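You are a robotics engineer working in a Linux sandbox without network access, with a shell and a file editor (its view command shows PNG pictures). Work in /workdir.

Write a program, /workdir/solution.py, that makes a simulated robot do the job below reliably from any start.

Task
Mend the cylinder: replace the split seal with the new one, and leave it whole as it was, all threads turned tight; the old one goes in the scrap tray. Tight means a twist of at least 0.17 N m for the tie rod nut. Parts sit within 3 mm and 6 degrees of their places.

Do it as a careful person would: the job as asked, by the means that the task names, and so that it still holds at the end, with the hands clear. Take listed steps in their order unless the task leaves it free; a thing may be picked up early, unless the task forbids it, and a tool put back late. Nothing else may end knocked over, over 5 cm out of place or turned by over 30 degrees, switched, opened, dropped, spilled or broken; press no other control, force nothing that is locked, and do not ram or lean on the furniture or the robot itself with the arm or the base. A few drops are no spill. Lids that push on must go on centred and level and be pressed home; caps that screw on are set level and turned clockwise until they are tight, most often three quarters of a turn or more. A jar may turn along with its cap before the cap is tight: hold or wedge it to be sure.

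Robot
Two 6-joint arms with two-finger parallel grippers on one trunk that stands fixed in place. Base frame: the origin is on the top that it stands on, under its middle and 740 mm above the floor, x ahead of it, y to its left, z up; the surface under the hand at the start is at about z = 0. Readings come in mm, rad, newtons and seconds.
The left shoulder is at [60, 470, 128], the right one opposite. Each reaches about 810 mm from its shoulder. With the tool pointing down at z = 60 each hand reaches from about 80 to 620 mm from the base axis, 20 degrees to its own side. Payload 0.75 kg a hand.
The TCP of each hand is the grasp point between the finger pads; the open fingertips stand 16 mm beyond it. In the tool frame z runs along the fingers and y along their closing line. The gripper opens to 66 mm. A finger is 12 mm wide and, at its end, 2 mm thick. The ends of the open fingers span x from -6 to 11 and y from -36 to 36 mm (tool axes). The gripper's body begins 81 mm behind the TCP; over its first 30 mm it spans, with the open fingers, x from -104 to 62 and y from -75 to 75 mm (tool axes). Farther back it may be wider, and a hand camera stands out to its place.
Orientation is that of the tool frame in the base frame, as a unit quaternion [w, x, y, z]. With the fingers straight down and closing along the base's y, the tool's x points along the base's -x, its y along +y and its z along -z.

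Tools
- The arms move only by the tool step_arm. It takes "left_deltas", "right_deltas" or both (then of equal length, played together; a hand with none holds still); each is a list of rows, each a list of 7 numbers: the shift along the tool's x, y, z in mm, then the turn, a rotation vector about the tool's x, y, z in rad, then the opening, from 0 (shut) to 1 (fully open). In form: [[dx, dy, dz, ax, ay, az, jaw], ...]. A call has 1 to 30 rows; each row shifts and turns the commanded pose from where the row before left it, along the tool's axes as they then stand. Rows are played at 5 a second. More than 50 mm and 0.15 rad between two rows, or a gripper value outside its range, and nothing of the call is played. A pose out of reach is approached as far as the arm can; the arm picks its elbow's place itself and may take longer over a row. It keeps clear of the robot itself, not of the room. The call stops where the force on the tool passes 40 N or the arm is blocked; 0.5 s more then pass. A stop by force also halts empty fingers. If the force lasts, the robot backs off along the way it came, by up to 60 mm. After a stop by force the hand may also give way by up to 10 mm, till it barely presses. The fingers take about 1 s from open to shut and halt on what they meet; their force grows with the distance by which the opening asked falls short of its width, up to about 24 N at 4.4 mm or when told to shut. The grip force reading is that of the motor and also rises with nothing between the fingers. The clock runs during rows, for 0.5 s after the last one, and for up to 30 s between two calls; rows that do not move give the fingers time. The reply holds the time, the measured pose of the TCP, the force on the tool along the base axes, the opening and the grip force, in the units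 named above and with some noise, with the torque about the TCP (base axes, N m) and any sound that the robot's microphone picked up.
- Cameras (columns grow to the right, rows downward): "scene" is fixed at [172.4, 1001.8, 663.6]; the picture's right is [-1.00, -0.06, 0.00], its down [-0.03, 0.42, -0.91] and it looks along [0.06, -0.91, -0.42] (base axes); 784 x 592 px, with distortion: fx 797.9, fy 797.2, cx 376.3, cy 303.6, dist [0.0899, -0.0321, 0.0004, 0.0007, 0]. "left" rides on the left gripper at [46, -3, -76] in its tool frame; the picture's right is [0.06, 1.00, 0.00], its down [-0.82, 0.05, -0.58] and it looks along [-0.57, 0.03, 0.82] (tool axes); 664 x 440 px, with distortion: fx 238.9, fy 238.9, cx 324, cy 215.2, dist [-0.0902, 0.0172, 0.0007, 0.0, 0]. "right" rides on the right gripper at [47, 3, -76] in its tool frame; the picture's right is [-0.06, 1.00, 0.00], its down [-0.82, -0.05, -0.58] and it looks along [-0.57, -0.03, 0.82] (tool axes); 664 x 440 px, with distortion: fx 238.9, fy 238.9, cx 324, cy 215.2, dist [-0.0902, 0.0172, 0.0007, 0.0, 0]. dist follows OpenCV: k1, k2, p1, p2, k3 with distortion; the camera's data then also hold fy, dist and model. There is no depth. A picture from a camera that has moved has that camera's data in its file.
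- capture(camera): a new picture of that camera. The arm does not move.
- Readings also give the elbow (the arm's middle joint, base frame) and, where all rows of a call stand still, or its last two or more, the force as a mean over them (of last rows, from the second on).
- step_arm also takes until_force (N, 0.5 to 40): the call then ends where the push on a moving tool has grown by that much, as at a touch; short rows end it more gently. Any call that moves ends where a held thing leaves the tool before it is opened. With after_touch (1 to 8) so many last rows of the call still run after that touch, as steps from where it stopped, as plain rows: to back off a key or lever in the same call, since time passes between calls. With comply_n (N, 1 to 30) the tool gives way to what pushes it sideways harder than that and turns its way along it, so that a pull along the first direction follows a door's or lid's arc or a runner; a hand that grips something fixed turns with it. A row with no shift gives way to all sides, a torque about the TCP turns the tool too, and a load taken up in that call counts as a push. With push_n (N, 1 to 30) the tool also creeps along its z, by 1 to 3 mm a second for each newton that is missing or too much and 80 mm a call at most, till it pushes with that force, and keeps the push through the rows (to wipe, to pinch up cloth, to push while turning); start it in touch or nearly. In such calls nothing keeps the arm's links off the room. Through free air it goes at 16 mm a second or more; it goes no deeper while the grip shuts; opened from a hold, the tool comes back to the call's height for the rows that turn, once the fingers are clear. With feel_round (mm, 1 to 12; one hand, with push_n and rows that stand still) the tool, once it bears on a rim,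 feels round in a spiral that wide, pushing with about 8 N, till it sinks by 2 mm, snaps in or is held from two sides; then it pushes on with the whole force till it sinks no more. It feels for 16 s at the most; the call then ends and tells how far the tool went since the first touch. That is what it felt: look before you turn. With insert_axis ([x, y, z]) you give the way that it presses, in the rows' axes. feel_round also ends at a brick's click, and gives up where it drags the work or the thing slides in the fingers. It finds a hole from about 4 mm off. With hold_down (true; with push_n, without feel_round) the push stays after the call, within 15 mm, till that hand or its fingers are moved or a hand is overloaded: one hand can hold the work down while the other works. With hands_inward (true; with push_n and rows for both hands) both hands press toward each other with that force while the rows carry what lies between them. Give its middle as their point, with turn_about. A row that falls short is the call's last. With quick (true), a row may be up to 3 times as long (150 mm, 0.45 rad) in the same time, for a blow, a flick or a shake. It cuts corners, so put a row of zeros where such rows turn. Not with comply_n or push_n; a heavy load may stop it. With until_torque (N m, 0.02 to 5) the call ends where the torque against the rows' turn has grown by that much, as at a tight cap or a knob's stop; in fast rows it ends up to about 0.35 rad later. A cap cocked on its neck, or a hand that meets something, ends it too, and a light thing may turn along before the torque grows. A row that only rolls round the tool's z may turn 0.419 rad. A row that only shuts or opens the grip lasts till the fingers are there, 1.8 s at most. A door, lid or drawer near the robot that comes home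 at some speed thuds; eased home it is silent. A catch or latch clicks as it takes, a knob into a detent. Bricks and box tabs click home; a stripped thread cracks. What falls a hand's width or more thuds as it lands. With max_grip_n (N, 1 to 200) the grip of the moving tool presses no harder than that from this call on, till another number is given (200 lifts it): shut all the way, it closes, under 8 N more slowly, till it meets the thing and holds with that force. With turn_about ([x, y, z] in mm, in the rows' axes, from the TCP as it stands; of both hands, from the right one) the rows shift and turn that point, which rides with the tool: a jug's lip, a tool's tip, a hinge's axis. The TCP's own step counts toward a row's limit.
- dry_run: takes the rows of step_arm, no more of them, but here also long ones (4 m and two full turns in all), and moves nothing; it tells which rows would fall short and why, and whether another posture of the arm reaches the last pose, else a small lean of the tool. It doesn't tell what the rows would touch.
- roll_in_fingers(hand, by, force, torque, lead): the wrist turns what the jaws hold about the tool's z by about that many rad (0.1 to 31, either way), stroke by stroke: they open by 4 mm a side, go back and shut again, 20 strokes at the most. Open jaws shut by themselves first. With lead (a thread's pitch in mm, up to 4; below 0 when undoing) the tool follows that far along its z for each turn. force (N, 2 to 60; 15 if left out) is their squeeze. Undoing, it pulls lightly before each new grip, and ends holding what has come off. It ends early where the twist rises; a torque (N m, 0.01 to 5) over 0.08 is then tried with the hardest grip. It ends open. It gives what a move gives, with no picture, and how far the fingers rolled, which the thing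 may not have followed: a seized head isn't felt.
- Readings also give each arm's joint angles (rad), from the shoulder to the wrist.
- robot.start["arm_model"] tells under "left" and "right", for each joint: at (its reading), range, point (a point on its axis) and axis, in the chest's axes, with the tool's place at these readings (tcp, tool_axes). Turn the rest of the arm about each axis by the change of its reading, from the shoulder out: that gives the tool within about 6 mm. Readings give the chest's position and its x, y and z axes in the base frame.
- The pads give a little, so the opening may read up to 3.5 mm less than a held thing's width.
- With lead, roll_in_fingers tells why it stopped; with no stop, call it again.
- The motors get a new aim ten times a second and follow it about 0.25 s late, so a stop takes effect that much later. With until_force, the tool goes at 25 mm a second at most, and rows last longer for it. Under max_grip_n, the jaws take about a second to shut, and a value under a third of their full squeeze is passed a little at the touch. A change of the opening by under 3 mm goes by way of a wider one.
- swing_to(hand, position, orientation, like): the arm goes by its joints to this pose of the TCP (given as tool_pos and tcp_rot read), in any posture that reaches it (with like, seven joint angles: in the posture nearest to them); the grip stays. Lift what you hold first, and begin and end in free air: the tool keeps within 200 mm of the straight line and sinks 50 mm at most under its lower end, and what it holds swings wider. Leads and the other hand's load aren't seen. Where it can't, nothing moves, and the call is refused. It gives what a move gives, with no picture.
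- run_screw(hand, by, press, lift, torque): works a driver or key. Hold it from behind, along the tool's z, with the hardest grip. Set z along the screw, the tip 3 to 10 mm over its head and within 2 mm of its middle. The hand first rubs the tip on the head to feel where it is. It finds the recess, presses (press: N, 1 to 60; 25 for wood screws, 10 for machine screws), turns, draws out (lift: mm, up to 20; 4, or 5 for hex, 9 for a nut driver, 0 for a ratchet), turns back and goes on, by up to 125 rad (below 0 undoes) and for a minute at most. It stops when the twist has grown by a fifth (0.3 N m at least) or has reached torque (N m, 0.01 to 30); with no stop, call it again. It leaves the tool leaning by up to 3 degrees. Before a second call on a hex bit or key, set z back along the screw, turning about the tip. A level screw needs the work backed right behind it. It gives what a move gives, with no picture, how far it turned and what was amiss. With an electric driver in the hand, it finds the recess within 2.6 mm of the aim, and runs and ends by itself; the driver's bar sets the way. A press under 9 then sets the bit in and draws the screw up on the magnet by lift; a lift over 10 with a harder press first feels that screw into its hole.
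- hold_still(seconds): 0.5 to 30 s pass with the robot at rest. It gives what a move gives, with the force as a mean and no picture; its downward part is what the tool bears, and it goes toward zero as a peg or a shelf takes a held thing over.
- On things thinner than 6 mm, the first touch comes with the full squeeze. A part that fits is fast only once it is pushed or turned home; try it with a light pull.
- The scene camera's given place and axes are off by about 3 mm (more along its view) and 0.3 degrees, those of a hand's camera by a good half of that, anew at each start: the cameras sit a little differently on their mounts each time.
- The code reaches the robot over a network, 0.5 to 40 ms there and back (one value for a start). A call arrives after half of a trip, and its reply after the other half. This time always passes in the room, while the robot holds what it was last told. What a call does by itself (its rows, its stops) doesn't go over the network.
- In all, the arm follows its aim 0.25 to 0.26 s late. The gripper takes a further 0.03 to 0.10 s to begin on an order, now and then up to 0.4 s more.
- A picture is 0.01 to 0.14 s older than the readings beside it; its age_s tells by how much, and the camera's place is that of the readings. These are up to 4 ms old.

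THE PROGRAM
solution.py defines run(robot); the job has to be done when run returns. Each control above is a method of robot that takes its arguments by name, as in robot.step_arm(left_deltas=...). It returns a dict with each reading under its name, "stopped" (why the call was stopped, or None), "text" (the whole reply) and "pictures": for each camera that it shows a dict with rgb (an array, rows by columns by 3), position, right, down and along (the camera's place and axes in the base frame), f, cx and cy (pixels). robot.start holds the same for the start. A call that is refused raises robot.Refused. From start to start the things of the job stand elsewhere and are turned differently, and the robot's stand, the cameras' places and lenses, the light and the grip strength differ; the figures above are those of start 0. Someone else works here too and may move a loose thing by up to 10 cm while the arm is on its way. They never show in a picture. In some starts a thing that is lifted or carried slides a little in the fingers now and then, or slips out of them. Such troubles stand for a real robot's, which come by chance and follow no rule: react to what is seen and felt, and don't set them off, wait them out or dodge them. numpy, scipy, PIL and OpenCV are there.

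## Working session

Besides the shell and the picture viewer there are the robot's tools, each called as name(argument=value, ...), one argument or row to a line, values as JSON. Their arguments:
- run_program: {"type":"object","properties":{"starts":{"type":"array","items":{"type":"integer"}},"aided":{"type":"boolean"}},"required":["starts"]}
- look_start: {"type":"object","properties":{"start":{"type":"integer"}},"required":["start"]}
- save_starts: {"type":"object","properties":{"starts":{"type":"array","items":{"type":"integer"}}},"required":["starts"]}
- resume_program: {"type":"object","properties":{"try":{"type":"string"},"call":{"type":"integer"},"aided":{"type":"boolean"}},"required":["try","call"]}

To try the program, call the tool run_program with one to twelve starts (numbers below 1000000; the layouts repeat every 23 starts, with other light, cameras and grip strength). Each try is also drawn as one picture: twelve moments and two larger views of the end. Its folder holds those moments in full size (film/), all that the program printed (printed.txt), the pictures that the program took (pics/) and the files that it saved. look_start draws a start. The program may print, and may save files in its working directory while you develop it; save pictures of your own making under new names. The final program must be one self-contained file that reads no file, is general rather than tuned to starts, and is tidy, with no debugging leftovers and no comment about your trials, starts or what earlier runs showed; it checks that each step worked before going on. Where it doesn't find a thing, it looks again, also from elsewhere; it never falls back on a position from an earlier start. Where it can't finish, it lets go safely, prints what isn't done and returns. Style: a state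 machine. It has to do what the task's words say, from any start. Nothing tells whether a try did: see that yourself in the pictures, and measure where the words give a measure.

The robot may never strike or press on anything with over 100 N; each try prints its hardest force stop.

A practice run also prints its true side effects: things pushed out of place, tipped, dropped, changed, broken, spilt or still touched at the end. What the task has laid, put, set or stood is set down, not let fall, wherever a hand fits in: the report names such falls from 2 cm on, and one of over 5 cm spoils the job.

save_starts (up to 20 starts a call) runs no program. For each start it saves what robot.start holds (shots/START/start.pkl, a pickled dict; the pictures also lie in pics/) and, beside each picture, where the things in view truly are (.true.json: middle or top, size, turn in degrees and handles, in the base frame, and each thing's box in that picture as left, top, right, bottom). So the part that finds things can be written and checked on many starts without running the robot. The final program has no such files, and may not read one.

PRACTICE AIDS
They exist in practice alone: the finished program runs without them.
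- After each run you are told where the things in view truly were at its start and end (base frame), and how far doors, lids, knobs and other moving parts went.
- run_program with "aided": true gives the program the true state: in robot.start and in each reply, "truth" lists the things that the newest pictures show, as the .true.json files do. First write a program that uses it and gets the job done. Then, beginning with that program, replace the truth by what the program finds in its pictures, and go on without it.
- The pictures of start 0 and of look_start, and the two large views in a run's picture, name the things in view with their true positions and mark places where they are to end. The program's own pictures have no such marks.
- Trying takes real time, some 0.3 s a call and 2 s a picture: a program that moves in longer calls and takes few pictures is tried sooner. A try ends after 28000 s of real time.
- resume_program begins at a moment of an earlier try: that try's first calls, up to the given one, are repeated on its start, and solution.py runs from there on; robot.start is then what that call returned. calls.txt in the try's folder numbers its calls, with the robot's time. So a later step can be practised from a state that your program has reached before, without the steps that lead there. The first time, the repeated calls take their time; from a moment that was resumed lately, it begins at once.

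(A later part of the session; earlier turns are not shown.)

```bash
cd /workdir; ls -la . src dev tools; wc -l src/*
```

```text
.:
total 84
drwxr-xr-x 10 agent agent  4096 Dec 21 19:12 .
drwxr-xr-x 22 root  root   4096 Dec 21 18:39 ..
drwxr-xr-x  2 agent agent  4096 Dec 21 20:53 dev
drwxr-xr-x  2 agent agent  4096 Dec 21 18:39 pics
drwxr-xr-x 27 agent agent  4096 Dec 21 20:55 runs
drwxr-xr-x 14 agent agent  4096 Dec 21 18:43 shots
-rw-r--r--  1 agent agent 40123 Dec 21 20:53 solution.py
drwxr-xr-x  2 agent agent  4096 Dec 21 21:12 src
drwxr-xr-x  3 agent agent  4096 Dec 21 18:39 start0
drwxr-xr-x  3 agent agent  4096 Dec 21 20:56 tools
drwxr-xr-x  2 agent agent  4096 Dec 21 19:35 v

dev:
total 52
drwxr-xr-x  2 agent agent 4096 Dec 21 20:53 .
drwxr-xr-x 10 agent agent 4096 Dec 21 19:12 ..
-rw-r--r--  1 agent agent 1594 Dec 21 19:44 common.py
-rw-r--r--  1 agent agent 2481 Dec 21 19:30 e1.py
-rw-r--r--  1 agent agent 1076 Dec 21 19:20 e2.py
-rw-r--r--  1 agent agent  591 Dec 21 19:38 r1.py
-rw-r--r--  1 agent agent 2128 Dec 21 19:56 r2.py
-rw-r--r--  1 agent agent 1026 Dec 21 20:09 r3.py
-rw-r--r--  1 agent agent 1603 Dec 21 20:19 r4.py
-rw-r--r--  1 agent agent  883 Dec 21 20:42 r5.py
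-rw-r--r--  1 agent agent  697 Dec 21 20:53 r6.py
-rw-r--r--  1 agent agent 7760 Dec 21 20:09 x1.py

src:
total 84
drwxr-xr-x  2 agent agent  4096 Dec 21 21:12 .
drwxr-xr-x 10 agent agent  4096 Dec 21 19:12 ..
-rw-r--r--  1 agent agent  2243 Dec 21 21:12 a_geometry.py
-rw-r--r--  1 agent agent 15791 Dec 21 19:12 b_vision.py
-rw-r--r--  1 agent agent  3357 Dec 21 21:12 c_models.py
-rw-r--r--  1 agent agent 14638 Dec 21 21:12 d_arm.py
-rw-r--r--  1 agent agent  4607 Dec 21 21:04 e_bench.py
-rw-r--r--  1 agent agent  5936 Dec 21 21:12 f_search.py
-rw-r--r--  1 agent agent 11774 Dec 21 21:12 g_cell.py
-rw-r--r--  1 agent agent  7512 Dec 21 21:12 h_plan.py

tools:
total 84
drwxr-xr-x  3 agent agent 4096 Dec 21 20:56 .
drwxr-xr-x 10 agent agent 4096 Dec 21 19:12 ..
drwxr-xr-x  2 agent agent 4096 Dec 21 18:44 __pycache__
-rw-r--r--  1 agent agent  475 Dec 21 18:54 an1.py
-rw-r--r--  1 agent agent 1418 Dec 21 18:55 an2.py
-rw-r--r--  1 agent agent  727 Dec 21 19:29 an3.py
-rw-r--r--  1 agent agent  476 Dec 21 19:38 an4.py
-rw-r--r--  1 agent agent 1846 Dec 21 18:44 base.py
-rw-r--r--  1 agent agent  223 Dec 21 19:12 build.py
-rw-r--r--  1 agent agent 1558 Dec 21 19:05 bundle.py
-rw-r--r--  1 agent agent  924 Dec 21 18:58 cal1.py
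-rw-r--r--  1 agent agent 2126 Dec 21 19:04 cal2.py
-rw-r--r--  1 agent agent 1115 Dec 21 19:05 cal3.py
-rw-r--r--  1 agent agent 3259 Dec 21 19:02 cal_finger.py
-rw-r--r--  1 agent agent 1246 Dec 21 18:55 kin.py
-rw-r--r--  1 agent agent  680 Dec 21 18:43 ls_truth.py
-rw-r--r--  1 agent agent  710 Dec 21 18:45 mont.py
-rw-r--r--  1 agent agent  447 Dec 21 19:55 ov.py
-rw-r--r--  1 agent agent  767 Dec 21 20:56 surv.py
-rw-r--r--  1 agent agent  212 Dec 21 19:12 vis.py
-rw-r--r--  1 agent agent 1195 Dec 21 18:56 zoom.py
   86 src/a_geometry.py
  321 src/b_vision.py
   61 src/c_models.py
  312 src/d_arm.py
   89 src/e_bench.py
   96 src/f_search.py
  252 src/g_cell.py
  158 src/h_plan.py
 1375 total
```

```bash
cd /workdir; cat src/a_geometry.py src/b_vision.py
```

```text
"""Mends a tie rod cylinder: takes it apart, scraps the split seal, fits the new one and tightens the nuts."""

from dataclasses import dataclass
from enum import Enum, auto

import cv2
import numpy as np

# --------------------------------------------------------------------------------------
# Rigid motions: 4 x 4 matrices, millimetres and radians
# --------------------------------------------------------------------------------------

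X, Y, Z = np.eye(3)


def rot(vector):
    return cv2.Rodrigues(np.asarray(vector, float))[0]


def rot_log(R):
    axis = np.array([R[2, 1] - R[1, 2], R[0, 2] - R[2, 0], R[1, 0] - R[0, 1]]) / 2
    sine, cosine = np.linalg.norm(axis), (np.trace(R) - 1) / 2
    if cosine < -0.99:
        return cv2.Rodrigues(np.ascontiguousarray(R))[0].ravel()
    return axis * (np.arctan2(sine, cosine) / sine if sine > 1e-12 else 1.0)


def pose(position=(0, 0, 0), R=None):
    T = np.eye(4)
    T[:3, 3] = position
    if R is not None:
        T[:3, :3] = R
    return T


def inv(T):
    return pose(-T[:3, :3].T @ T[:3, 3], T[:3, :3].T)


def apply(T, points):
    return np.asarray(points, float) @ T[:3, :3].T + T[:3, 3]


def nudged(T, step):
    """T shifted by step[:3] and turned about its own origin by step[3:], in the parent's axes."""
    return pose(T[:3, 3] + step[:3], rot(step[3:]) @ T[:3, :3])


def difference(goal, T):
    """The step for which nudged(T, step) is goal."""
    return np.r_[goal[:3, 3] - T[:3, 3], rot_log(goal[:3, :3] @ T[:3, :3].T)]


def nearest_rotation(M):
    U, _, V = np.linalg.svd(M)
    return U @ np.diag([1, 1, np.linalg.det(U @ V)]) @ V


def unit(v):
    return v / np.maximum(np.linalg.norm(v, axis=-1, keepdims=True), 1e-12)


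def raised(T, height):
    return pose(Z * height) @ T


def yaw_of(T):
    """How far T is turned about the vertical, judged by its y axis."""
    return float(np.arctan2(-T[0, 1], T[1, 1]))


def lean_of(T):
    return float(np.arccos(np.clip(T[2, 2], -1, 1)))


def upright(T, z=0.0):
    return pose([*T[:2, 3], z], rot(Z * yaw_of(T)))


def apart(A, B):
    """The level distance between two poses."""
    return float(np.linalg.norm(A[:2, 3] - B[:2, 3]))


def wrapped(angle):
    return (angle + np.pi) % (2 * np.pi) - np.pi
# --------------------------------------------------------------------------------------
# Pictures, and solids whose outlines are fitted to them
# --------------------------------------------------------------------------------------

DARK, BLUE, YELLOW, ANY = range(4)      # how a solid differs from what lies beyond its edge


class View:
    """A picture with its lens, the camera's reported pose and its colour gradients."""

    def __init__(self, picture):
        self.rgb = np.asarray(picture["rgb"])
        self.height, self.width = self.rgb.shape[:2]
        self.focal = np.array([picture["f"], picture.get("fy", picture["f"])], float)
        self.centre = np.array([picture["cx"], picture["cy"]], float)
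        self.dist = np.asarray(picture.get("dist", np.zeros(5)), float)
        axes = np.column_stack([picture["right"], picture["down"], picture["along"]])
        self.reported = pose(picture["position"], nearest_rotation(axes))
        self.camera = self.reported
        self.hidden = np.zeros((self.height, self.width), np.uint8)
        smooth = cv2.GaussianBlur(self.rgb.astype(np.float32), (0, 0), 0.7)
        red, green, blue = cv2.split(smooth)
        self.grey = (red + green + blue) / 3
        level = cv2.GaussianBlur(self.grey, (0, 0), 4) + 25
        layers = cv2.merge([self.grey, blue - red, green - (red + blue) / 2])
        self.slopes = [cv2.Sobel(layers, cv2.CV_32F, *d, scale=1 / 8) / level[..., None]
                       for d in ((1, 0), (0, 1))]

    def pixels(self, points):
        """Pixels of points given in the camera's frame."""
        flat = points[..., :2] / np.maximum(points[..., 2:], 1e-3)
        x, y = flat[..., 0], flat[..., 1]
        k1, k2, p1, p2, k3 = self.dist
        rr = np.minimum(x * x + y * y, 9)
        radial = 1 + rr * (k1 + rr * (k2 + rr * k3))
        bent = np.stack([x * radial + 2 * p1 * x * y + p2 * (rr + 2 * x * x),
                         y * radial + p1 * (rr + 2 * y * y) + 2 * p2 * x * y], -1)
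        return bent * self.focal + self.centre

    def project(self, points):
        return self.pixels(apply(inv(self.camera), points))

    def rays(self, pixels):
        matrix = np.array([[self.focal[0], 0, self.centre[0]], [0, self.focal[1], self.centre[1]], [0, 0, 1]])
        flat = cv2.undistortPointsIter(np.asarray(pixels, float).reshape(-1, 1, 2), matrix, self.dist,
                                       None, None, (cv2.TERM_CRITERIA_COUNT, 20, 0)).reshape(-1, 2)
        return unit(np.c_[flat, np.ones(len(flat))]) @ self.camera[:3, :3].T

    def on_level(self, pixels, z):
        """Where the rays through these pixels meet the level plane at height z."""
        rays, eye = self.rays(pixels), self.camera[:3, 3]
        return eye + rays * ((z - eye[2]) / np.minimum(rays[:, 2], -1e-3))[:, None]

    def shows(self, pixels, border=3):
        u, v = np.round(pixels).astype(int).T
        inside = (u >= border) & (v >= border) & (u < self.width - border) & (v < self.height - border)
        return inside & (self.hidden[v.clip(0, self.height - 1), u.clip(0, self.width - 1)] == 0)

    def edge_strength(self, pixels, normals, kinds):
        """How well the picture at pixels[i, j] shows an edge of kinds[i] that faces along normals[i]."""
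        grid = np.ascontiguousarray(pixels, np.float32)
        du, dv = (cv2.remap(s, grid, None, cv2.INTER_LINEAR) for s in self.slopes)
        across = du * normals[:, 0, None, None] + dv * normals[:, 1, None, None]
        along = dv * normals[:, 0, None, None] - du * normals[:, 1, None, None]
        kinds = kinds[:, None]

        def by_kind(slope):
            return np.select([kinds == DARK, kinds == BLUE, kinds == YELLOW],
                             [slope[..., 0], -slope[..., 1], slope[..., 1]], np.linalg.norm(slope, axis=-1))
        return np.maximum(by_kind(across) - 0.7 * abs(by_kind(along)), 0)


def edge_points(points, tangents, outward, kind):
    """Rows of: point, tangent, a direction that leads off the solid, kind."""
    points = np.asarray(points, float).reshape(-1, 3)
    rows = np.empty((len(points), 10))
    rows[:, :3], rows[:, 3:6], rows[:, 6:9], rows[:, 9] = points, tangents, outward, kind
    return rows


def line_points(a, b, spacing, outward, kind):
    a, b = np.asarray(a, float), np.asarray(b, float)
    count = max(1, int(np.linalg.norm(b - a) / spacing))
    return edge_points(a + np.outer((np.arange(count) + 0.5) / count, b - a), unit(b - a), outward, kind)


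def slab(eye, ways, normal, offset, enter, leave):
    """Narrows the stretches (enter, leave) of the rays eye + t ways to the side normal . x <= offset."""
    rate = ways @ normal
    t = (offset - eye @ normal) / np.where(abs(rate) < 1e-9, 1e-9, rate)
    return np.where(rate < 0, np.maximum(enter, t), enter), np.where(rate >= 0, np.minimum(leave, t), leave)


class Round:
    """An upright cylinder, perhaps bored. edges: t(op rim), b(ottom rim), s(ides), c(reases), h(ole)."""

    def __init__(self, radius, low, high, kind=ANY, edges="tbs", at=(0, 0), bore=0):
        self.radius, self.low, self.high, self.kind, self.edges = radius, low, high, kind, edges
        self.at, self.bore = np.array([*at, 0.0]), bore

    def outline(self, eye, spacing):
        eye = eye - self.at
        rows = [np.empty((0, 10))]
        count = int(np.clip(2 * np.pi * self.radius / spacing, 12, 90))
        angles = np.arange(count) * 2 * np.pi / count
        radial = np.c_[np.cos(angles), np.sin(angles), np.zeros(count)]
        around = np.cross(Z, radial)
        facing = radial @ eye > self.radius
        for letter, z, up in (("t", self.high, 1), ("b", self.low, -1)):
            if letter in self.edges:
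                cap_seen = up * (eye[2] - z) > 0
                ring = edge_points(radial * self.radius + z * Z, around, radial + up * Z, self.kind)
                rows.append(ring[facing != cap_seen])
                if "c" in self.edges and cap_seen:
                    ring[:, 9] = ANY
                    rows.append(ring[facing])
        if "h" in self.edges and eye[2] > self.high:
            rows.append(edge_points(radial * self.bore + self.high * Z, around, -radial, ANY))
        reach = np.hypot(*eye[:2])
        if "s" in self.edges and reach > self.radius:
            for sign in (-1, 1):
                side = rot(Z * sign * np.arccos(self.radius / reach)) @ np.array([*eye[:2] / reach, 0])
                foot = side * self.radius
                rows.append(line_points(foot + self.low * Z, foot + self.high * Z, spacing, side, self.kind))
        rows = np.vstack(rows)
        rows[:, :3] += self.at
        return rows

    def crossing(self, eye, ways):
        eye = eye - self.at
        a, b = np.maximum((ways[:, :2] ** 2).sum(1), 1e-12), ways[:, :2] @ eye[:2]

        def within(radius):
            root = np.sqrt(np.maximum(b * b - a * (eye[:2] @ eye[:2] - radius ** 2), 0))
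            return (-b - root) / a, (-b + root) / a
        enter, leave = within(self.radius)
        enter, leave = slab(eye, ways, Z, self.high, enter, leave)
        enter, leave = slab(eye, ways, -Z, -self.low, enter, leave)
        if self.bore:
            first, last = within(self.bore)
            enter = np.where((first <= enter) & (enter < last), last, enter)
        return enter, leave


class Prism:
    """An upright prism over a convex polygon (anticlockwise). edges as for Round."""

    def __init__(self, corners, low, high, kind=ANY, edges="tbs"):
        self.corners = np.c_[np.asarray(corners, float), np.zeros(len(corners))]
        self.low, self.high, self.kind, self.edges = low, high, kind, edges
        self.normals = unit(np.cross(np.roll(self.corners, -1, 0) - self.corners, Z))

    def outline(self, eye, spacing):
        rows = [np.empty((0, 10))]
        facing = ((eye - self.corners) * self.normals).sum(1) > 0
        for i, (a, b) in enumerate(zip(self.corners, np.roll(self.corners, -1, 0))):
            for letter, z, up in (("t", self.high, 1), ("b", self.low, -1)):
                cap_seen = up * (eye[2] - z) > 0
                crease = facing[i] and cap_seen
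                if letter in self.edges and (facing[i] != cap_seen or crease and "c" in self.edges):
                    rows.append(line_points(a + z * Z, b + z * Z, spacing, self.normals[i] + up * Z,
                                            ANY if crease else self.kind))
            if "s" in self.edges and facing[i] != facing[i - 1]:
                rows.append(line_points(a + self.low * Z, a + self.high * Z, spacing,
                                        self.normals[i] + self.normals[i - 1], self.kind))
        return np.vstack(rows)

    def crossing(self, eye, ways):
        span = slab(eye, ways, Z, self.high, np.full(len(ways), -1e9), np.full(len(ways), 1e9))
        span = slab(eye, ways, -Z, -self.low, *span)
        for corner, normal in zip(self.corners, self.normals):
            span = slab(eye, ways, normal, corner @ normal, *span)
        return span


class Placed:
    """A solid that stands at a pose within a larger body."""

    def __init__(self, solid, T):
        self.solid, self.T, self.back = solid, T, inv(T)

    def outline(self, eye, spacing):
        rows, R = self.solid.outline(apply(self.back, eye), spacing), self.T[:3, :3]
        return np.c_[apply(self.T, rows[:, :3]), rows[:, 3:6] @ R.T, rows[:, 6:9] @ R.T, rows[:, 9]]

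    def crossing(self, eye, ways):
        return self.solid.crossing(apply(self.back, eye), ways @ self.T[:3, :3])


def placed(solids, T):
    return [Placed(solid, T) for solid in solids]


def covered(eye, points, bodies):
    """Which points lie behind one of the bodies, each a pair of solids and pose."""
    hidden = np.zeros(len(points), bool)
    lengths = np.linalg.norm(points - eye, axis=1)
    for solids, T in bodies:
        local_eye, ways = apply(inv(T), eye), unit(points - eye) @ T[:3, :3]
        for solid in solids:
            enter, leave = solid.crossing(local_eye, ways)
            hidden |= np.minimum(leave, lengths) - np.maximum(enter, 0) > 0.6
    return hidden


def visible_edges(view, solids, T, others):
    """The edge points of a body that the view shows, as rows in the frame of its pose T."""
    eye = view.camera[:3, 3]
    local_eye = apply(inv(T), eye)
    spacing = np.linalg.norm(local_eye) * 3.0 / view.focal[0]
    rows = np.vstack([solid.outline(local_eye, spacing) for solid in solids])
    points = apply(T, rows[:, :3])
    in_camera = apply(inv(view.camera), points)
    keep = (in_camera[:, 2] > 15) & view.shows(view.pixels(in_camera))
    rows, points = rows[keep], points[keep]
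    return rows[~covered(eye, points, [(solids, T), *others])]


def edge_pixels(view, rows, T):
    """Pixels of edge points, and the edges' outward normals in the picture."""
    to_camera = inv(view.camera) @ T
    here, ahead, outside = (view.pixels(apply(to_camera, rows[:, :3] + offset))
                            for offset in (0, 0.2 * rows[:, 3:6], 0.2 * rows[:, 6:9]))
    normals = unit(ahead - here)[:, ::-1] * [1, -1]
    return here, normals * np.where(((outside - here) * normals).sum(1) < 0, -1, 1)[:, None]


def saturate(strength):
    return strength / (strength + 0.05)


def best_shift(view, rows, T, reach):
    """The shift in the picture that lays the edges best on the picture's, and its score."""
    rows = rows[::max(1, len(rows) // 250)]
    here, normals = edge_pixels(view, rows, T)
    steps = np.arange(-reach, reach + 0.1, 1.5)
    shifts = np.stack(np.meshgrid(steps, steps), -1).reshape(-1, 2)
    scores = saturate(view.edge_strength(here[:, None] + shifts, normals, rows[:, 9])).mean(0)
    scores *= 1 - 0.15 * (shifts ** 2).sum(1) / reach ** 2
    return shifts[scores.argmax()], scores.max()


def match_edges(view, rows, T, reach):
    """For each edge point: its pixel, its normal, the distance to the picture's edge and a weight."""
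    here, normals = edge_pixels(view, rows, T)
    offsets = np.arange(-reach - 0.5, reach + 0.6, 0.5)
    line = here[:, None] + normals[:, None] * offsets[:, None]
    sideways = normals[:, None, ::-1] * [1, -1]
    profile = sum(view.edge_strength(line + k * sideways, normals, rows[:, 9]) for k in (-1, 0, 1)) / 3
    middle = profile[:, 1:-1]
    peaks = (middle >= profile[:, :-2]) & (middle > profile[:, 2:])
    merit = peaks * np.sqrt(middle) * np.exp(-0.8 * (offsets[1:-1] / reach) ** 2)
    index, best = np.arange(len(rows)), merit.argmax(1) + 1
    before, peak, after = (profile[index, best + k] for k in (-1, 0, 1))
    distance = offsets[best] + 0.25 * ((before - after) / np.minimum(before - 2 * peak + after, -1e-9)).clip(-1, 1)
    return here, normals, distance, (merit.max(1) > 0) * saturate(peak) ** 2


def pixel_jacobian(view, rows, T, here):
    """How the points' pixels move with a nudge of T."""
    to_camera = inv(view.camera)
    sizes = np.array([0.1] * 3 + [0.001] * 3)
    return np.stack([(view.pixels(apply(to_camera @ nudged(T, step), rows[:, :3])) - here) / size
                     for step, size in zip(np.diag(sizes), sizes)], -1)


class Fit:
    """The pose of a body as its outline in one or more views tells it.

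    guess and spread (three lengths and three angles, or their covariance) say what is known before;
    the search reaches as many pixels from the guess. support is the share of the outline that the pictures confirm."""

    def __init__(self, views, solids, guess, spread, others=(), search=0, start=None):
        self.views, self.solids, self.others = views, solids, others
        spread = np.asarray(spread, float)
        self.guess, self.prior = guess, np.linalg.inv(spread if spread.ndim == 2 else np.diag(spread ** 2))
        self.pose = guess if start is None else start
        self.support, self.count, self.information = 0.0, 0, self.prior
        if search:
            self.shift(search)
        for reach in (5, 4, 3, 2, 2):
            self.refine(reach)

    def advance(self, J, residuals, weights):
        information = (J.T * weights) @ J + self.prior
        pull = J.T @ (weights * residuals) + self.prior @ difference(self.guess, self.pose)
        return np.linalg.solve(information, pull), information

    def shift(self, reach):
        view = self.views[-1]
        rows = visible_edges(view, self.solids, self.pose, self.others)
        if len(rows) >= 8:
            shift, _ = best_shift(view, rows, self.pose, reach)
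            J = pixel_jacobian(view, rows, self.pose, edge_pixels(view, rows, self.pose)[0]).reshape(-1, 6)
            step, _ = self.advance(J, np.tile(shift, len(rows)), np.full(len(J), 4 / len(rows)))
            self.pose = nudged(self.pose, step)

    def refine(self, reach):
        parts = []
        for view in self.views:
            rows = visible_edges(view, self.solids, self.pose, self.others)
            if len(rows):
                here, normals, distance, weight = match_edges(view, rows, self.pose, reach)
                J = (pixel_jacobian(view, rows, self.pose, here) * normals[..., None]).sum(1)
                parts.append(np.c_[J, distance, weight])
        if not parts:
            self.support, self.count = 0.0, 0
            return
        parts = np.vstack(parts)
        J, distance, weight = parts[:, :6], parts[:, 6], parts[:, 7]
        step = np.zeros(6)
        for scale in np.linspace(0.5, 0.25, 5) * reach:
            trust = weight / (1 + ((distance - J @ step) / scale) ** 2) ** 1.5
            step, self.information = self.advance(J, distance, trust)
        self.pose = nudged(self.pose, step)
        self.count = len(parts)
        self.support = float(np.mean((abs(distance - J @ step) < 1.0) & (weight > 0.06)))

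    @property
    def doubt(self):
        return np.sqrt(np.diag(np.linalg.inv(self.information)))
```

```bash
cd /workdir; cat src/c_models.py src/d_arm.py
```

```text
# --------------------------------------------------------------------------------------
# The shapes of the fingers and of the parts
# --------------------------------------------------------------------------------------

# One finger in the tool's frame, y counted outward from the opening: ridge, tip and back edge.
RIDGE, TIP_OUTER, TIP_NEAR, TIP_FAR, BACK = np.array(
    [[18.8, 22.5, -35], [8.4, 1.25, 15.9], [8.1, 0.1, 15.9], [-1.35, -0.05, 15.4], [-22.85, 5.8, -45]])


class Fingers:
    """Both fingers at a given opening, as a solid that Fit can use."""

    def __init__(self, opening):
        self.sides = [(np.array([1, sign, 1]), sign * opening / 2 * Y) for sign in (-1, 1)]

    def outline(self, eye, spacing):
        lines = ((RIDGE, TIP_OUTER, X + Y + Z), (TIP_NEAR, TIP_FAR, Z - Y), (TIP_FAR, BACK, -X - Y))
        return np.vstack([line_points(a * flip + offset, b * flip + offset, spacing, out * flip, DARK)[1:-1]
                          for flip, offset in self.sides for a, b, out in lines])

    def crossing(self, eye, ways):
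        return np.zeros(len(ways)), np.zeros(len(ways))

    def hide(self, view, tool):
        """Marks the part of the view that the fingers cover."""
        shoulder = 0.75 * RIDGE + 0.25 * TIP_OUTER
        corners = np.array([shoulder + 90 * Y, shoulder, TIP_OUTER, TIP_NEAR, TIP_FAR, BACK,
                            BACK + [-7, 2, -20], BACK + [-7, 130, -20]])
        border = np.linspace(corners, np.roll(corners, -1, 0), 8, endpoint=False, axis=1).reshape(-1, 3)
        view.hidden[:] = 0
        for flip, offset in self.sides:
            polygon = view.project(apply(tool, border * flip + offset))
            cv2.fillPoly(view.hidden, [np.round(polygon).astype(np.int32)], 1)
        view.hidden = cv2.dilate(view.hidden, np.ones((5, 5), np.uint8))


def box(half_x, half_y, chamfer=0.0, at=(0, 0)):
    """Corners of a rectangle, anticlockwise, perhaps with its corners cut off."""
    a, b, c = half_x, half_y, chamfer
    half = [(a, c - b), (a, b - c), (a - c, b), (c - a, b)] if chamfer else [(a, -b), (a, b)]
    return np.array(half + [(-x, -y) for x, y in half]) + at


TIE_RODS = np.array([(28, 28), (-28, 28), (-28, -28), (28, -28)], float)

# The fixed base, in its own frame: z = 0 is the bench, the axis of the cylinder is x = y = 0.
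BASE = ([Prism(box(59.5, 79.4), 0, 10.2, BLUE), Prism(box(38.2, 38.2, 5.4), 10, 34, ANY, "tsc")]
        + [Round(5, 10, 12.5, YELLOW, at=(48 * i, 68 * j)) for i in (-1, 1) for j in (-1, 1)]
        + [Prism(box(24.1, 7.7, at=(0, 45.7 * j)), 10, 27.5, DARK) for j in (-1, 1)]
        + [Round(3.75, 34, 141.5, ANY, "s", at=corner) for corner in TIE_RODS])

# The loose parts, each with z = 0 at its foot.
ROD_SEAT = 22.0
ROD = [Round(24.35, 12, 28, ANY, "s"), Round(10.5, 28, 43, ANY, ""), Round(8, 43, 136.8, ANY, "st"),
       Round(4.7, 136.8, 151, ANY, "s")]
NEW_SEAL, OLD_SEAL = ([Round(24.05, 0.5, 12.6, kind, bore=13), Round(22.8, 12.6, 14, kind, "th", bore=13)]
                      for kind in (BLUE, YELLOW))
BARREL = [Round(28.2, 0, 79.3, ANY, "tbsch", bore=24.9)]
HEAD = ([Prism(box(38, 38, 5), 4.6, 22.5, ANY, "tbsc"), Round(14.55, 22.5, 39.5, YELLOW, "tbsh", bore=9.2)]
        + [Round(4.8, 22, 22.5, ANY, "h", at=corner, bore=4.75) for corner in TIE_RODS])
NUT = [Round(11, 5, 22, DARK), Round(8, 0, 5, DARK, "bs")]
# --------------------------------------------------------------------------------------
# One arm: its kinematics, the error of its readings, and motion that allows for friction
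# --------------------------------------------------------------------------------------

DOWN = np.diag([-1.0, 1.0, -1.0])
FULL_OPENING = 66.0


def hand_axes(heading, tilt=0.0):
    """The tool pointing down, then leant by tilt so that it points toward the heading."""
    return rot(Z * heading) @ rot(-Y * tilt) @ DOWN


def cross_matrix(v):
    return np.cross(np.eye(3), v)


def between(a, b, share):
    return nudged(a, share * difference(b, a))


class Chain:
    """The arm's joints, from the model that the robot gives."""

    def __init__(self, start, side):
        model = start["arm_model"][side]
        self.used = [i for i, axis in enumerate(model["axis"]) if np.linalg.norm(axis) > 0.5]
        chest = pose(start["chest position"], nearest_rotation(np.array(start["chest axes"]).T))
        self.rest = np.array(model["at"])[self.used]
        self.limits = np.array(model["range"])[self.used]
        self.points = apply(chest, np.array(model["point"])[self.used])
        self.axes = unit(np.array(model["axis"])[self.used]) @ chest[:3, :3].T
        self.tool = chest @ pose(model["tcp"], nearest_rotation(np.array(model["tool_axes"]).T))

    def forward(self, angles):
        """The tool's pose and the Jacobian."""
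        T, axes, points = np.eye(4), [], []
        for axis, point, turn in zip(self.axes, self.points, angles - self.rest):
            axes.append(T[:3, :3] @ axis)
            points.append(apply(T, point))
            R = rot(axis * turn)
            T = T @ pose(point - R @ point, R)
        T, axes = T @ self.tool, np.array(axes)
        return T, np.hstack([np.cross(axes, T[:3, 3] - np.array(points)), axes]).T

    def inverse(self, goal, angles):
        """The joint angles for a pose, near the given ones; None if it is out of reach."""
        scale = np.array([1, 1, 1, 200, 200, 200])
        for _ in range(40):
            T, J = self.forward(angles)
            miss, J = difference(goal, T) * scale, J * scale[:, None]
            if abs(miss).max() < 0.01:
                within = (angles > self.limits[:, 0] + 0.03) & (angles < self.limits[:, 1] - 0.03)
                return angles if within.all() else None
            step = np.linalg.solve(J.T @ J + 4 * np.eye(6), J.T @ miss)
            angles = angles + step * min(1, 0.4 / abs(step).max())
        return None


class PoseError:
    """A Kalman filter for the step from the tool's pose as read to its true pose.

    Its state: joint offsets, joint sag under gravity, a shift of the world, a shift of the tool, and
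    a remainder that wanders as the arm moves."""

    SPREAD = np.r_[0.012, 0.012, 0.015, 0.03, 0.03, 0.04, [0.01] * 6, 7, 7, 2, 0.003, 0.003, 0.01,
                   0.7, 0.7, 0.7, 0.003, 0.003, 0.003]
    REMAINDER = np.array([0.8, 0.8, 0.8, 0.006, 0.006, 0.006])

    def __init__(self, chain):
        self.chain = chain
        self.state = np.zeros(30)
        self.covariance = np.diag(np.r_[self.SPREAD, self.REMAINDER] ** 2)

    def design(self, angles):
        T, J = self.chain.forward(angles)
        weight_at = T[:3, :3] @ [-15, 0, -110]
        levers = J.T @ np.r_[-Z, np.cross(weight_at, -Z)]
        world, tool = np.eye(6), np.kron(np.eye(2), T[:3, :3])
        world[:3, 3:] = -cross_matrix(T[:3, 3] - [250, 0, 0])
        return np.hstack([J, J * levers / [400, 400, 300, 60, 60, 15], world, tool, np.eye(6)])

    def at(self, angles):
        return self.design(angles) @ self.state

    def doubt(self, angles):
        H = self.design(angles)
        return H @ self.covariance @ H.T

    def wander(self, distance):
        kept = np.exp(-distance / 500 - 0.01)
        self.state[24:] *= kept
        self.covariance[24:] *= kept
        self.covariance[:, 24:] *= kept
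        self.covariance[24:, 24:] += np.diag((1 - kept ** 2) * self.REMAINDER ** 2)

    def learn(self, angles, change, covariance):
        """Takes in that the error at these angles is now known to differ by change, with this covariance."""
        H, before = self.design(angles), self.doubt(angles)
        gain = self.covariance @ H.T @ np.linalg.inv(before)
        self.state += gain @ change
        self.covariance += gain @ (covariance - before) @ gain.T


class Trouble(Exception):
    """A step did not work out."""


class OutOfReach(Trouble):
    pass


class Arm:
    PLAY = np.array([3.2, 15.0, 8.5, 3.0, 5.0, 3.0]) / 1000     # how far a command leads a moving joint
    STICK = np.array([4.5, 21.0, 12.0, 5.5, 8.0, 5.0]) / 1000   # the lead at which a joint breaks loose
    JERK = np.array([1.0, 3.5, 1.6, 2.0, 2.5, 2.0]) / 1000      # how far off it then comes to rest

    def __init__(self, robot, side):
        self.robot, self.side = robot, side
        self.chain = Chain(robot.start, side)
        self.sense = np.sign(self.chain.axes[0][2])     # the left arm's joints count the other way
        self.error = PoseError(self.chain)
        self.angles = self.chain.rest
        self.lead = np.zeros(6)
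        self.read(robot.start)
        self.jaw = min(self.opening, FULL_OPENING)
        self.mount = inv(self.tool) @ View(robot.start["pictures"][side]).reported

    def read(self, reply):
        side, before = self.side, self.angles
        w, *vector = unit(np.array(reply[side + "_tcp_rot"], float))
        vector = np.array(vector)
        told = pose(reply[side + "_tool_pos"], np.eye(3) + 2 * cross_matrix(vector) @ (w * np.eye(3) + cross_matrix(vector)))
        angles = np.array(reply[side + "_joint angles"])[self.chain.used]
        T, J = self.chain.forward(angles)
        weights = np.array([0.05] * 3 + [0.0008] * 3) ** -2.0
        self.angles = angles + np.linalg.solve((J.T * weights) @ J + np.eye(6) / 0.0006 ** 2,
                                               J.T @ (weights * difference(told, T)))
        self.opening = float(reply[side + "_width"])
        self.force, self.moment = np.array(reply[side + "_ft_force"]), np.array(reply[side + "_moment"])
        self.grip_force = float(reply[side + "_grasp_force"])
        self.stopped, self.reply = reply.get("stopped"), reply
        self.error.wander(abs(self.angles - before) @ [400, 400, 300, 200, 200, 60])
        return self.angles - before

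    @property
    def tool(self):
        """The best estimate of the tool's true pose."""
        return self.tool_at(self.angles)

    @property
    def twist(self):
        """The last joint's angle, clockwise as the hand sees it."""
        return self.angles[5] * self.sense

    def bearing(self, T):
        """The heading from the shoulder to a place."""
        return float(np.arctan2(*(T[:2, 3] - self.chain.points[0][:2])[::-1]))

    def angles_for(self, goal, near):
        for _ in range(2):
            near = self.chain.inverse(nudged(goal, -self.error.at(near)), near)
            if near is None:
                raise OutOfReach(f"the {self.side} hand cannot reach {goal[:3, 3].round()}")
        return near

    def rows(self, commands):
        """The rows that take the command through these joint angles."""
        poses = [self.chain.forward(angles)[0] for angles in (self.angles + self.lead, *commands)]
        changes = [inv(before) @ after for before, after in zip(poses, poses[1:])]
        return [[*T[:3, 3], *rot_log(T[:3, :3]), self.jaw / FULL_OPENING] for T in changes]

    def play(self, path, touching=False, **options):
        """Moves through a list of joint angles, each command leading its joint by the play.

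        In free air, a joint that has slid some way shows anew where its friction lies."""
        previous, lead, run, commands = self.angles, self.lead, np.zeros(6), []
        for angles in path:
            step = np.where(abs(angles - previous) > 0.0002, angles - previous, 0)
            way = np.sign(step)
            lead = np.where(way != 0, way * np.maximum(way * lead, self.PLAY), lead)
            run = np.where(run * way < 0, 0, run) + step
            previous = previous + step
            commands.append(previous + lead)
        self.send(self.rows(commands), **options)
        lead, sliding = commands[-1] - self.angles, np.sign(run) * self.PLAY
        if not touching:
            blend = sliding + 0.5 * (lead - sliding).clip(-self.PLAY, self.PLAY)
            lead = np.where(abs(run) > 2 * self.PLAY, blend, lead).clip(-self.STICK, self.STICK)
        self.lead = lead * (not self.stopped)
        if self.stopped:
            raise Trouble(self.stopped)

    def send(self, rows, **options):
        rows = [[float(value) for value in row] for row in rows]
        return self.read(self.robot.step_arm(**{self.side + "_deltas": rows}, **options))

    def posture(self, goal):
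        """Joint angles for a pose, elbow up and wrist bent down."""
        shoulder = self.chain.points[0]
        bearing = np.arctan2(*(goal[:2, 3] - 230 * goal[:2, 2] - shoulder[:2])[::-1])
        twist = wrapped(bearing - yaw_of(goal))
        angles = np.array([bearing * self.sense, 0.2, 1.7, 0, 1.2, twist * self.sense])
        seed = self.chain.forward(angles)[0]
        for share in (0.25, 0.5, 0.75, 1):
            angles = self.angles_for(between(seed, goal, share), angles)
        if angles[4] < 0.2 or not 0.45 < angles[2] < 2.95:
            raise OutOfReach(f"the {self.side} arm is ill placed at {goal[:3, 3].round()}")
        return angles

    def tool_at(self, angles):
        return nudged(self.chain.forward(angles)[0], self.error.at(angles))

    def line(self, angles, goal, pace):
        """Joint angles along the straight line from these to a pose, pace millimetres apart."""
        here, path = self.tool_at(angles), [angles]
        step = difference(goal, here)
        count = int(max(np.linalg.norm(step[:3]) / pace, np.linalg.norm(step[3:]) / 0.1)) + 1
        for k in range(1, count + 1):
            path.append(self.angles_for(between(here, goal, k / count), path[-1]))
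        return path[1:]

    def sweep(self, first, last, pace):
        """Joint angles from one posture to another, all joints moving evenly."""
        speeds = [self.chain.forward(angles)[1] @ (last - first) for angles in (first, (first + last) / 2, last)]
        count = int(max(max(np.linalg.norm(v[:3]) / pace, np.linalg.norm(v[3:]) / 0.1) for v in speeds)) + 1
        return list(np.linspace(first, last, count + 1)[1:])

    def follow(self, path, **options):
        """Plays a path of any length."""
        path = path + path[-1:]
        for k in range(0, len(path), 30):
            self.play(path[k:k + 30], **options)

    def move(self, goal, pace=20.0, **options):
        self.follow(self.line(self.angles, goal, pace), **options)

    def settle(self, goal, point=(0, 0, 0), within=(0.6, 0.6, 2.5), angle=0.015, tries=6):
        """Creeps to the goal, until the given point of the tool is within the given misses."""
        allowed = np.r_[within, angle, angle, angle]
        for _ in range(tries):
            tool = self.tool
            miss = difference(goal @ pose(point), tool @ pose(point))
            if (abs(miss) < allowed).all():
                return True
            J = self.chain.forward(self.angles)[1]
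            J[:3] -= cross_matrix(tool[:3, :3] @ np.asarray(point, float)) @ J[3:]
            step = self.gentlest_step(J / allowed[:, None], miss / allowed)
            self.play([self.angles + step * share for share in (0.7, 1, 1)])
        return False

    def gentlest_step(self, J, miss):
        """Of all sets of joints to move, the one that should leave the least miss; reversals are rough."""
        best, best_cost = None, np.inf
        for choice in range(1, 64):
            joints = [j for j in range(6) if choice >> j & 1]
            step = np.zeros(6)
            step[joints] = np.linalg.lstsq(J[:, joints], miss, rcond=None)[0]
            roughness = (step != 0) * (0.6 * self.JERK + 0.05 * abs(np.sign(step) * self.PLAY - self.lead))
            cost = np.sum((miss - J @ step) ** 2) + np.sum((J * roughness) ** 2)
            if cost < best_cost:
                best, best_cost = step, cost
        return best

    def relax(self, goal=None):
        """Takes the lead off the joints, so that they creep toward the goal or not at all."""
        angles = self.angles if goal is None else self.angles_for(goal, self.angles)
        self.send(self.rows([angles]))
        self.lead = angles - self.angles

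    def set_jaw(self, opening, **options):
        self.jaw = min(opening, FULL_OPENING)
        self.lead = self.lead - self.send([[0, 0, 0, 0, 0, 0, self.jaw / FULL_OPENING]], **options)

    def roll(self, angle, pause=0, **options):
        """Turns the last joint alone, clockwise for a positive angle, then rests some rows. Tells how far it went."""
        count, jaw = int(abs(angle) / 0.41) + 1, self.jaw / FULL_OPENING
        moved = self.send([[0, 0, 0, 0, 0, angle / count, jaw]] * count + [[0] * 6 + [jaw]] * pause, **options)
        self.lead = np.r_[self.lead[:5] - moved[:5], np.sign(moved[5]) * self.PLAY[5]] * (not self.stopped)
        return abs(moved[5])

    def look(self):
        view = View(self.robot.capture(camera=self.side)["pictures"][self.side])
        self.place_view(view)
        return view

    def place_view(self, view):
        tool = self.tool
        view.camera = tool @ self.mount
        Fingers(self.opening).hide(view, tool)

    def calibrate(self, view):
        """Finds where the camera sits on the hand from the outline of the open fingers."""
        view.camera, view.hidden[:] = self.mount, 0
        fit = Fit([view], [Fingers(self.opening)], np.eye(4), [2.5] * 3 + [0.003] * 3, search=12)
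        if fit.support > 0.6:
            self.mount = inv(fit.pose) @ self.mount
        self.place_view(view)
        return fit.support > 0.6

    def locate(self, view, solids, T, others=(), search=8):
        """Corrects the tool's pose by a fixed body in the view. Gives the fit, or None if it is not seen."""
        to_body = -np.eye(6)
        to_body[:3, 3:] = cross_matrix(T[:3, 3] - self.tool[:3, 3])
        fit = Fit([view], solids, T, to_body @ self.error.doubt(self.angles) @ to_body.T, others, search)
        if fit.support < 0.5 or fit.count < 40:
            return None
        to_tool = np.linalg.inv(to_body)
        change = difference(T @ inv(fit.pose) @ self.tool, self.tool)
        self.error.learn(self.angles, change, to_tool @ np.linalg.inv(fit.information) @ to_tool.T)
        self.place_view(view)
        return fit
```

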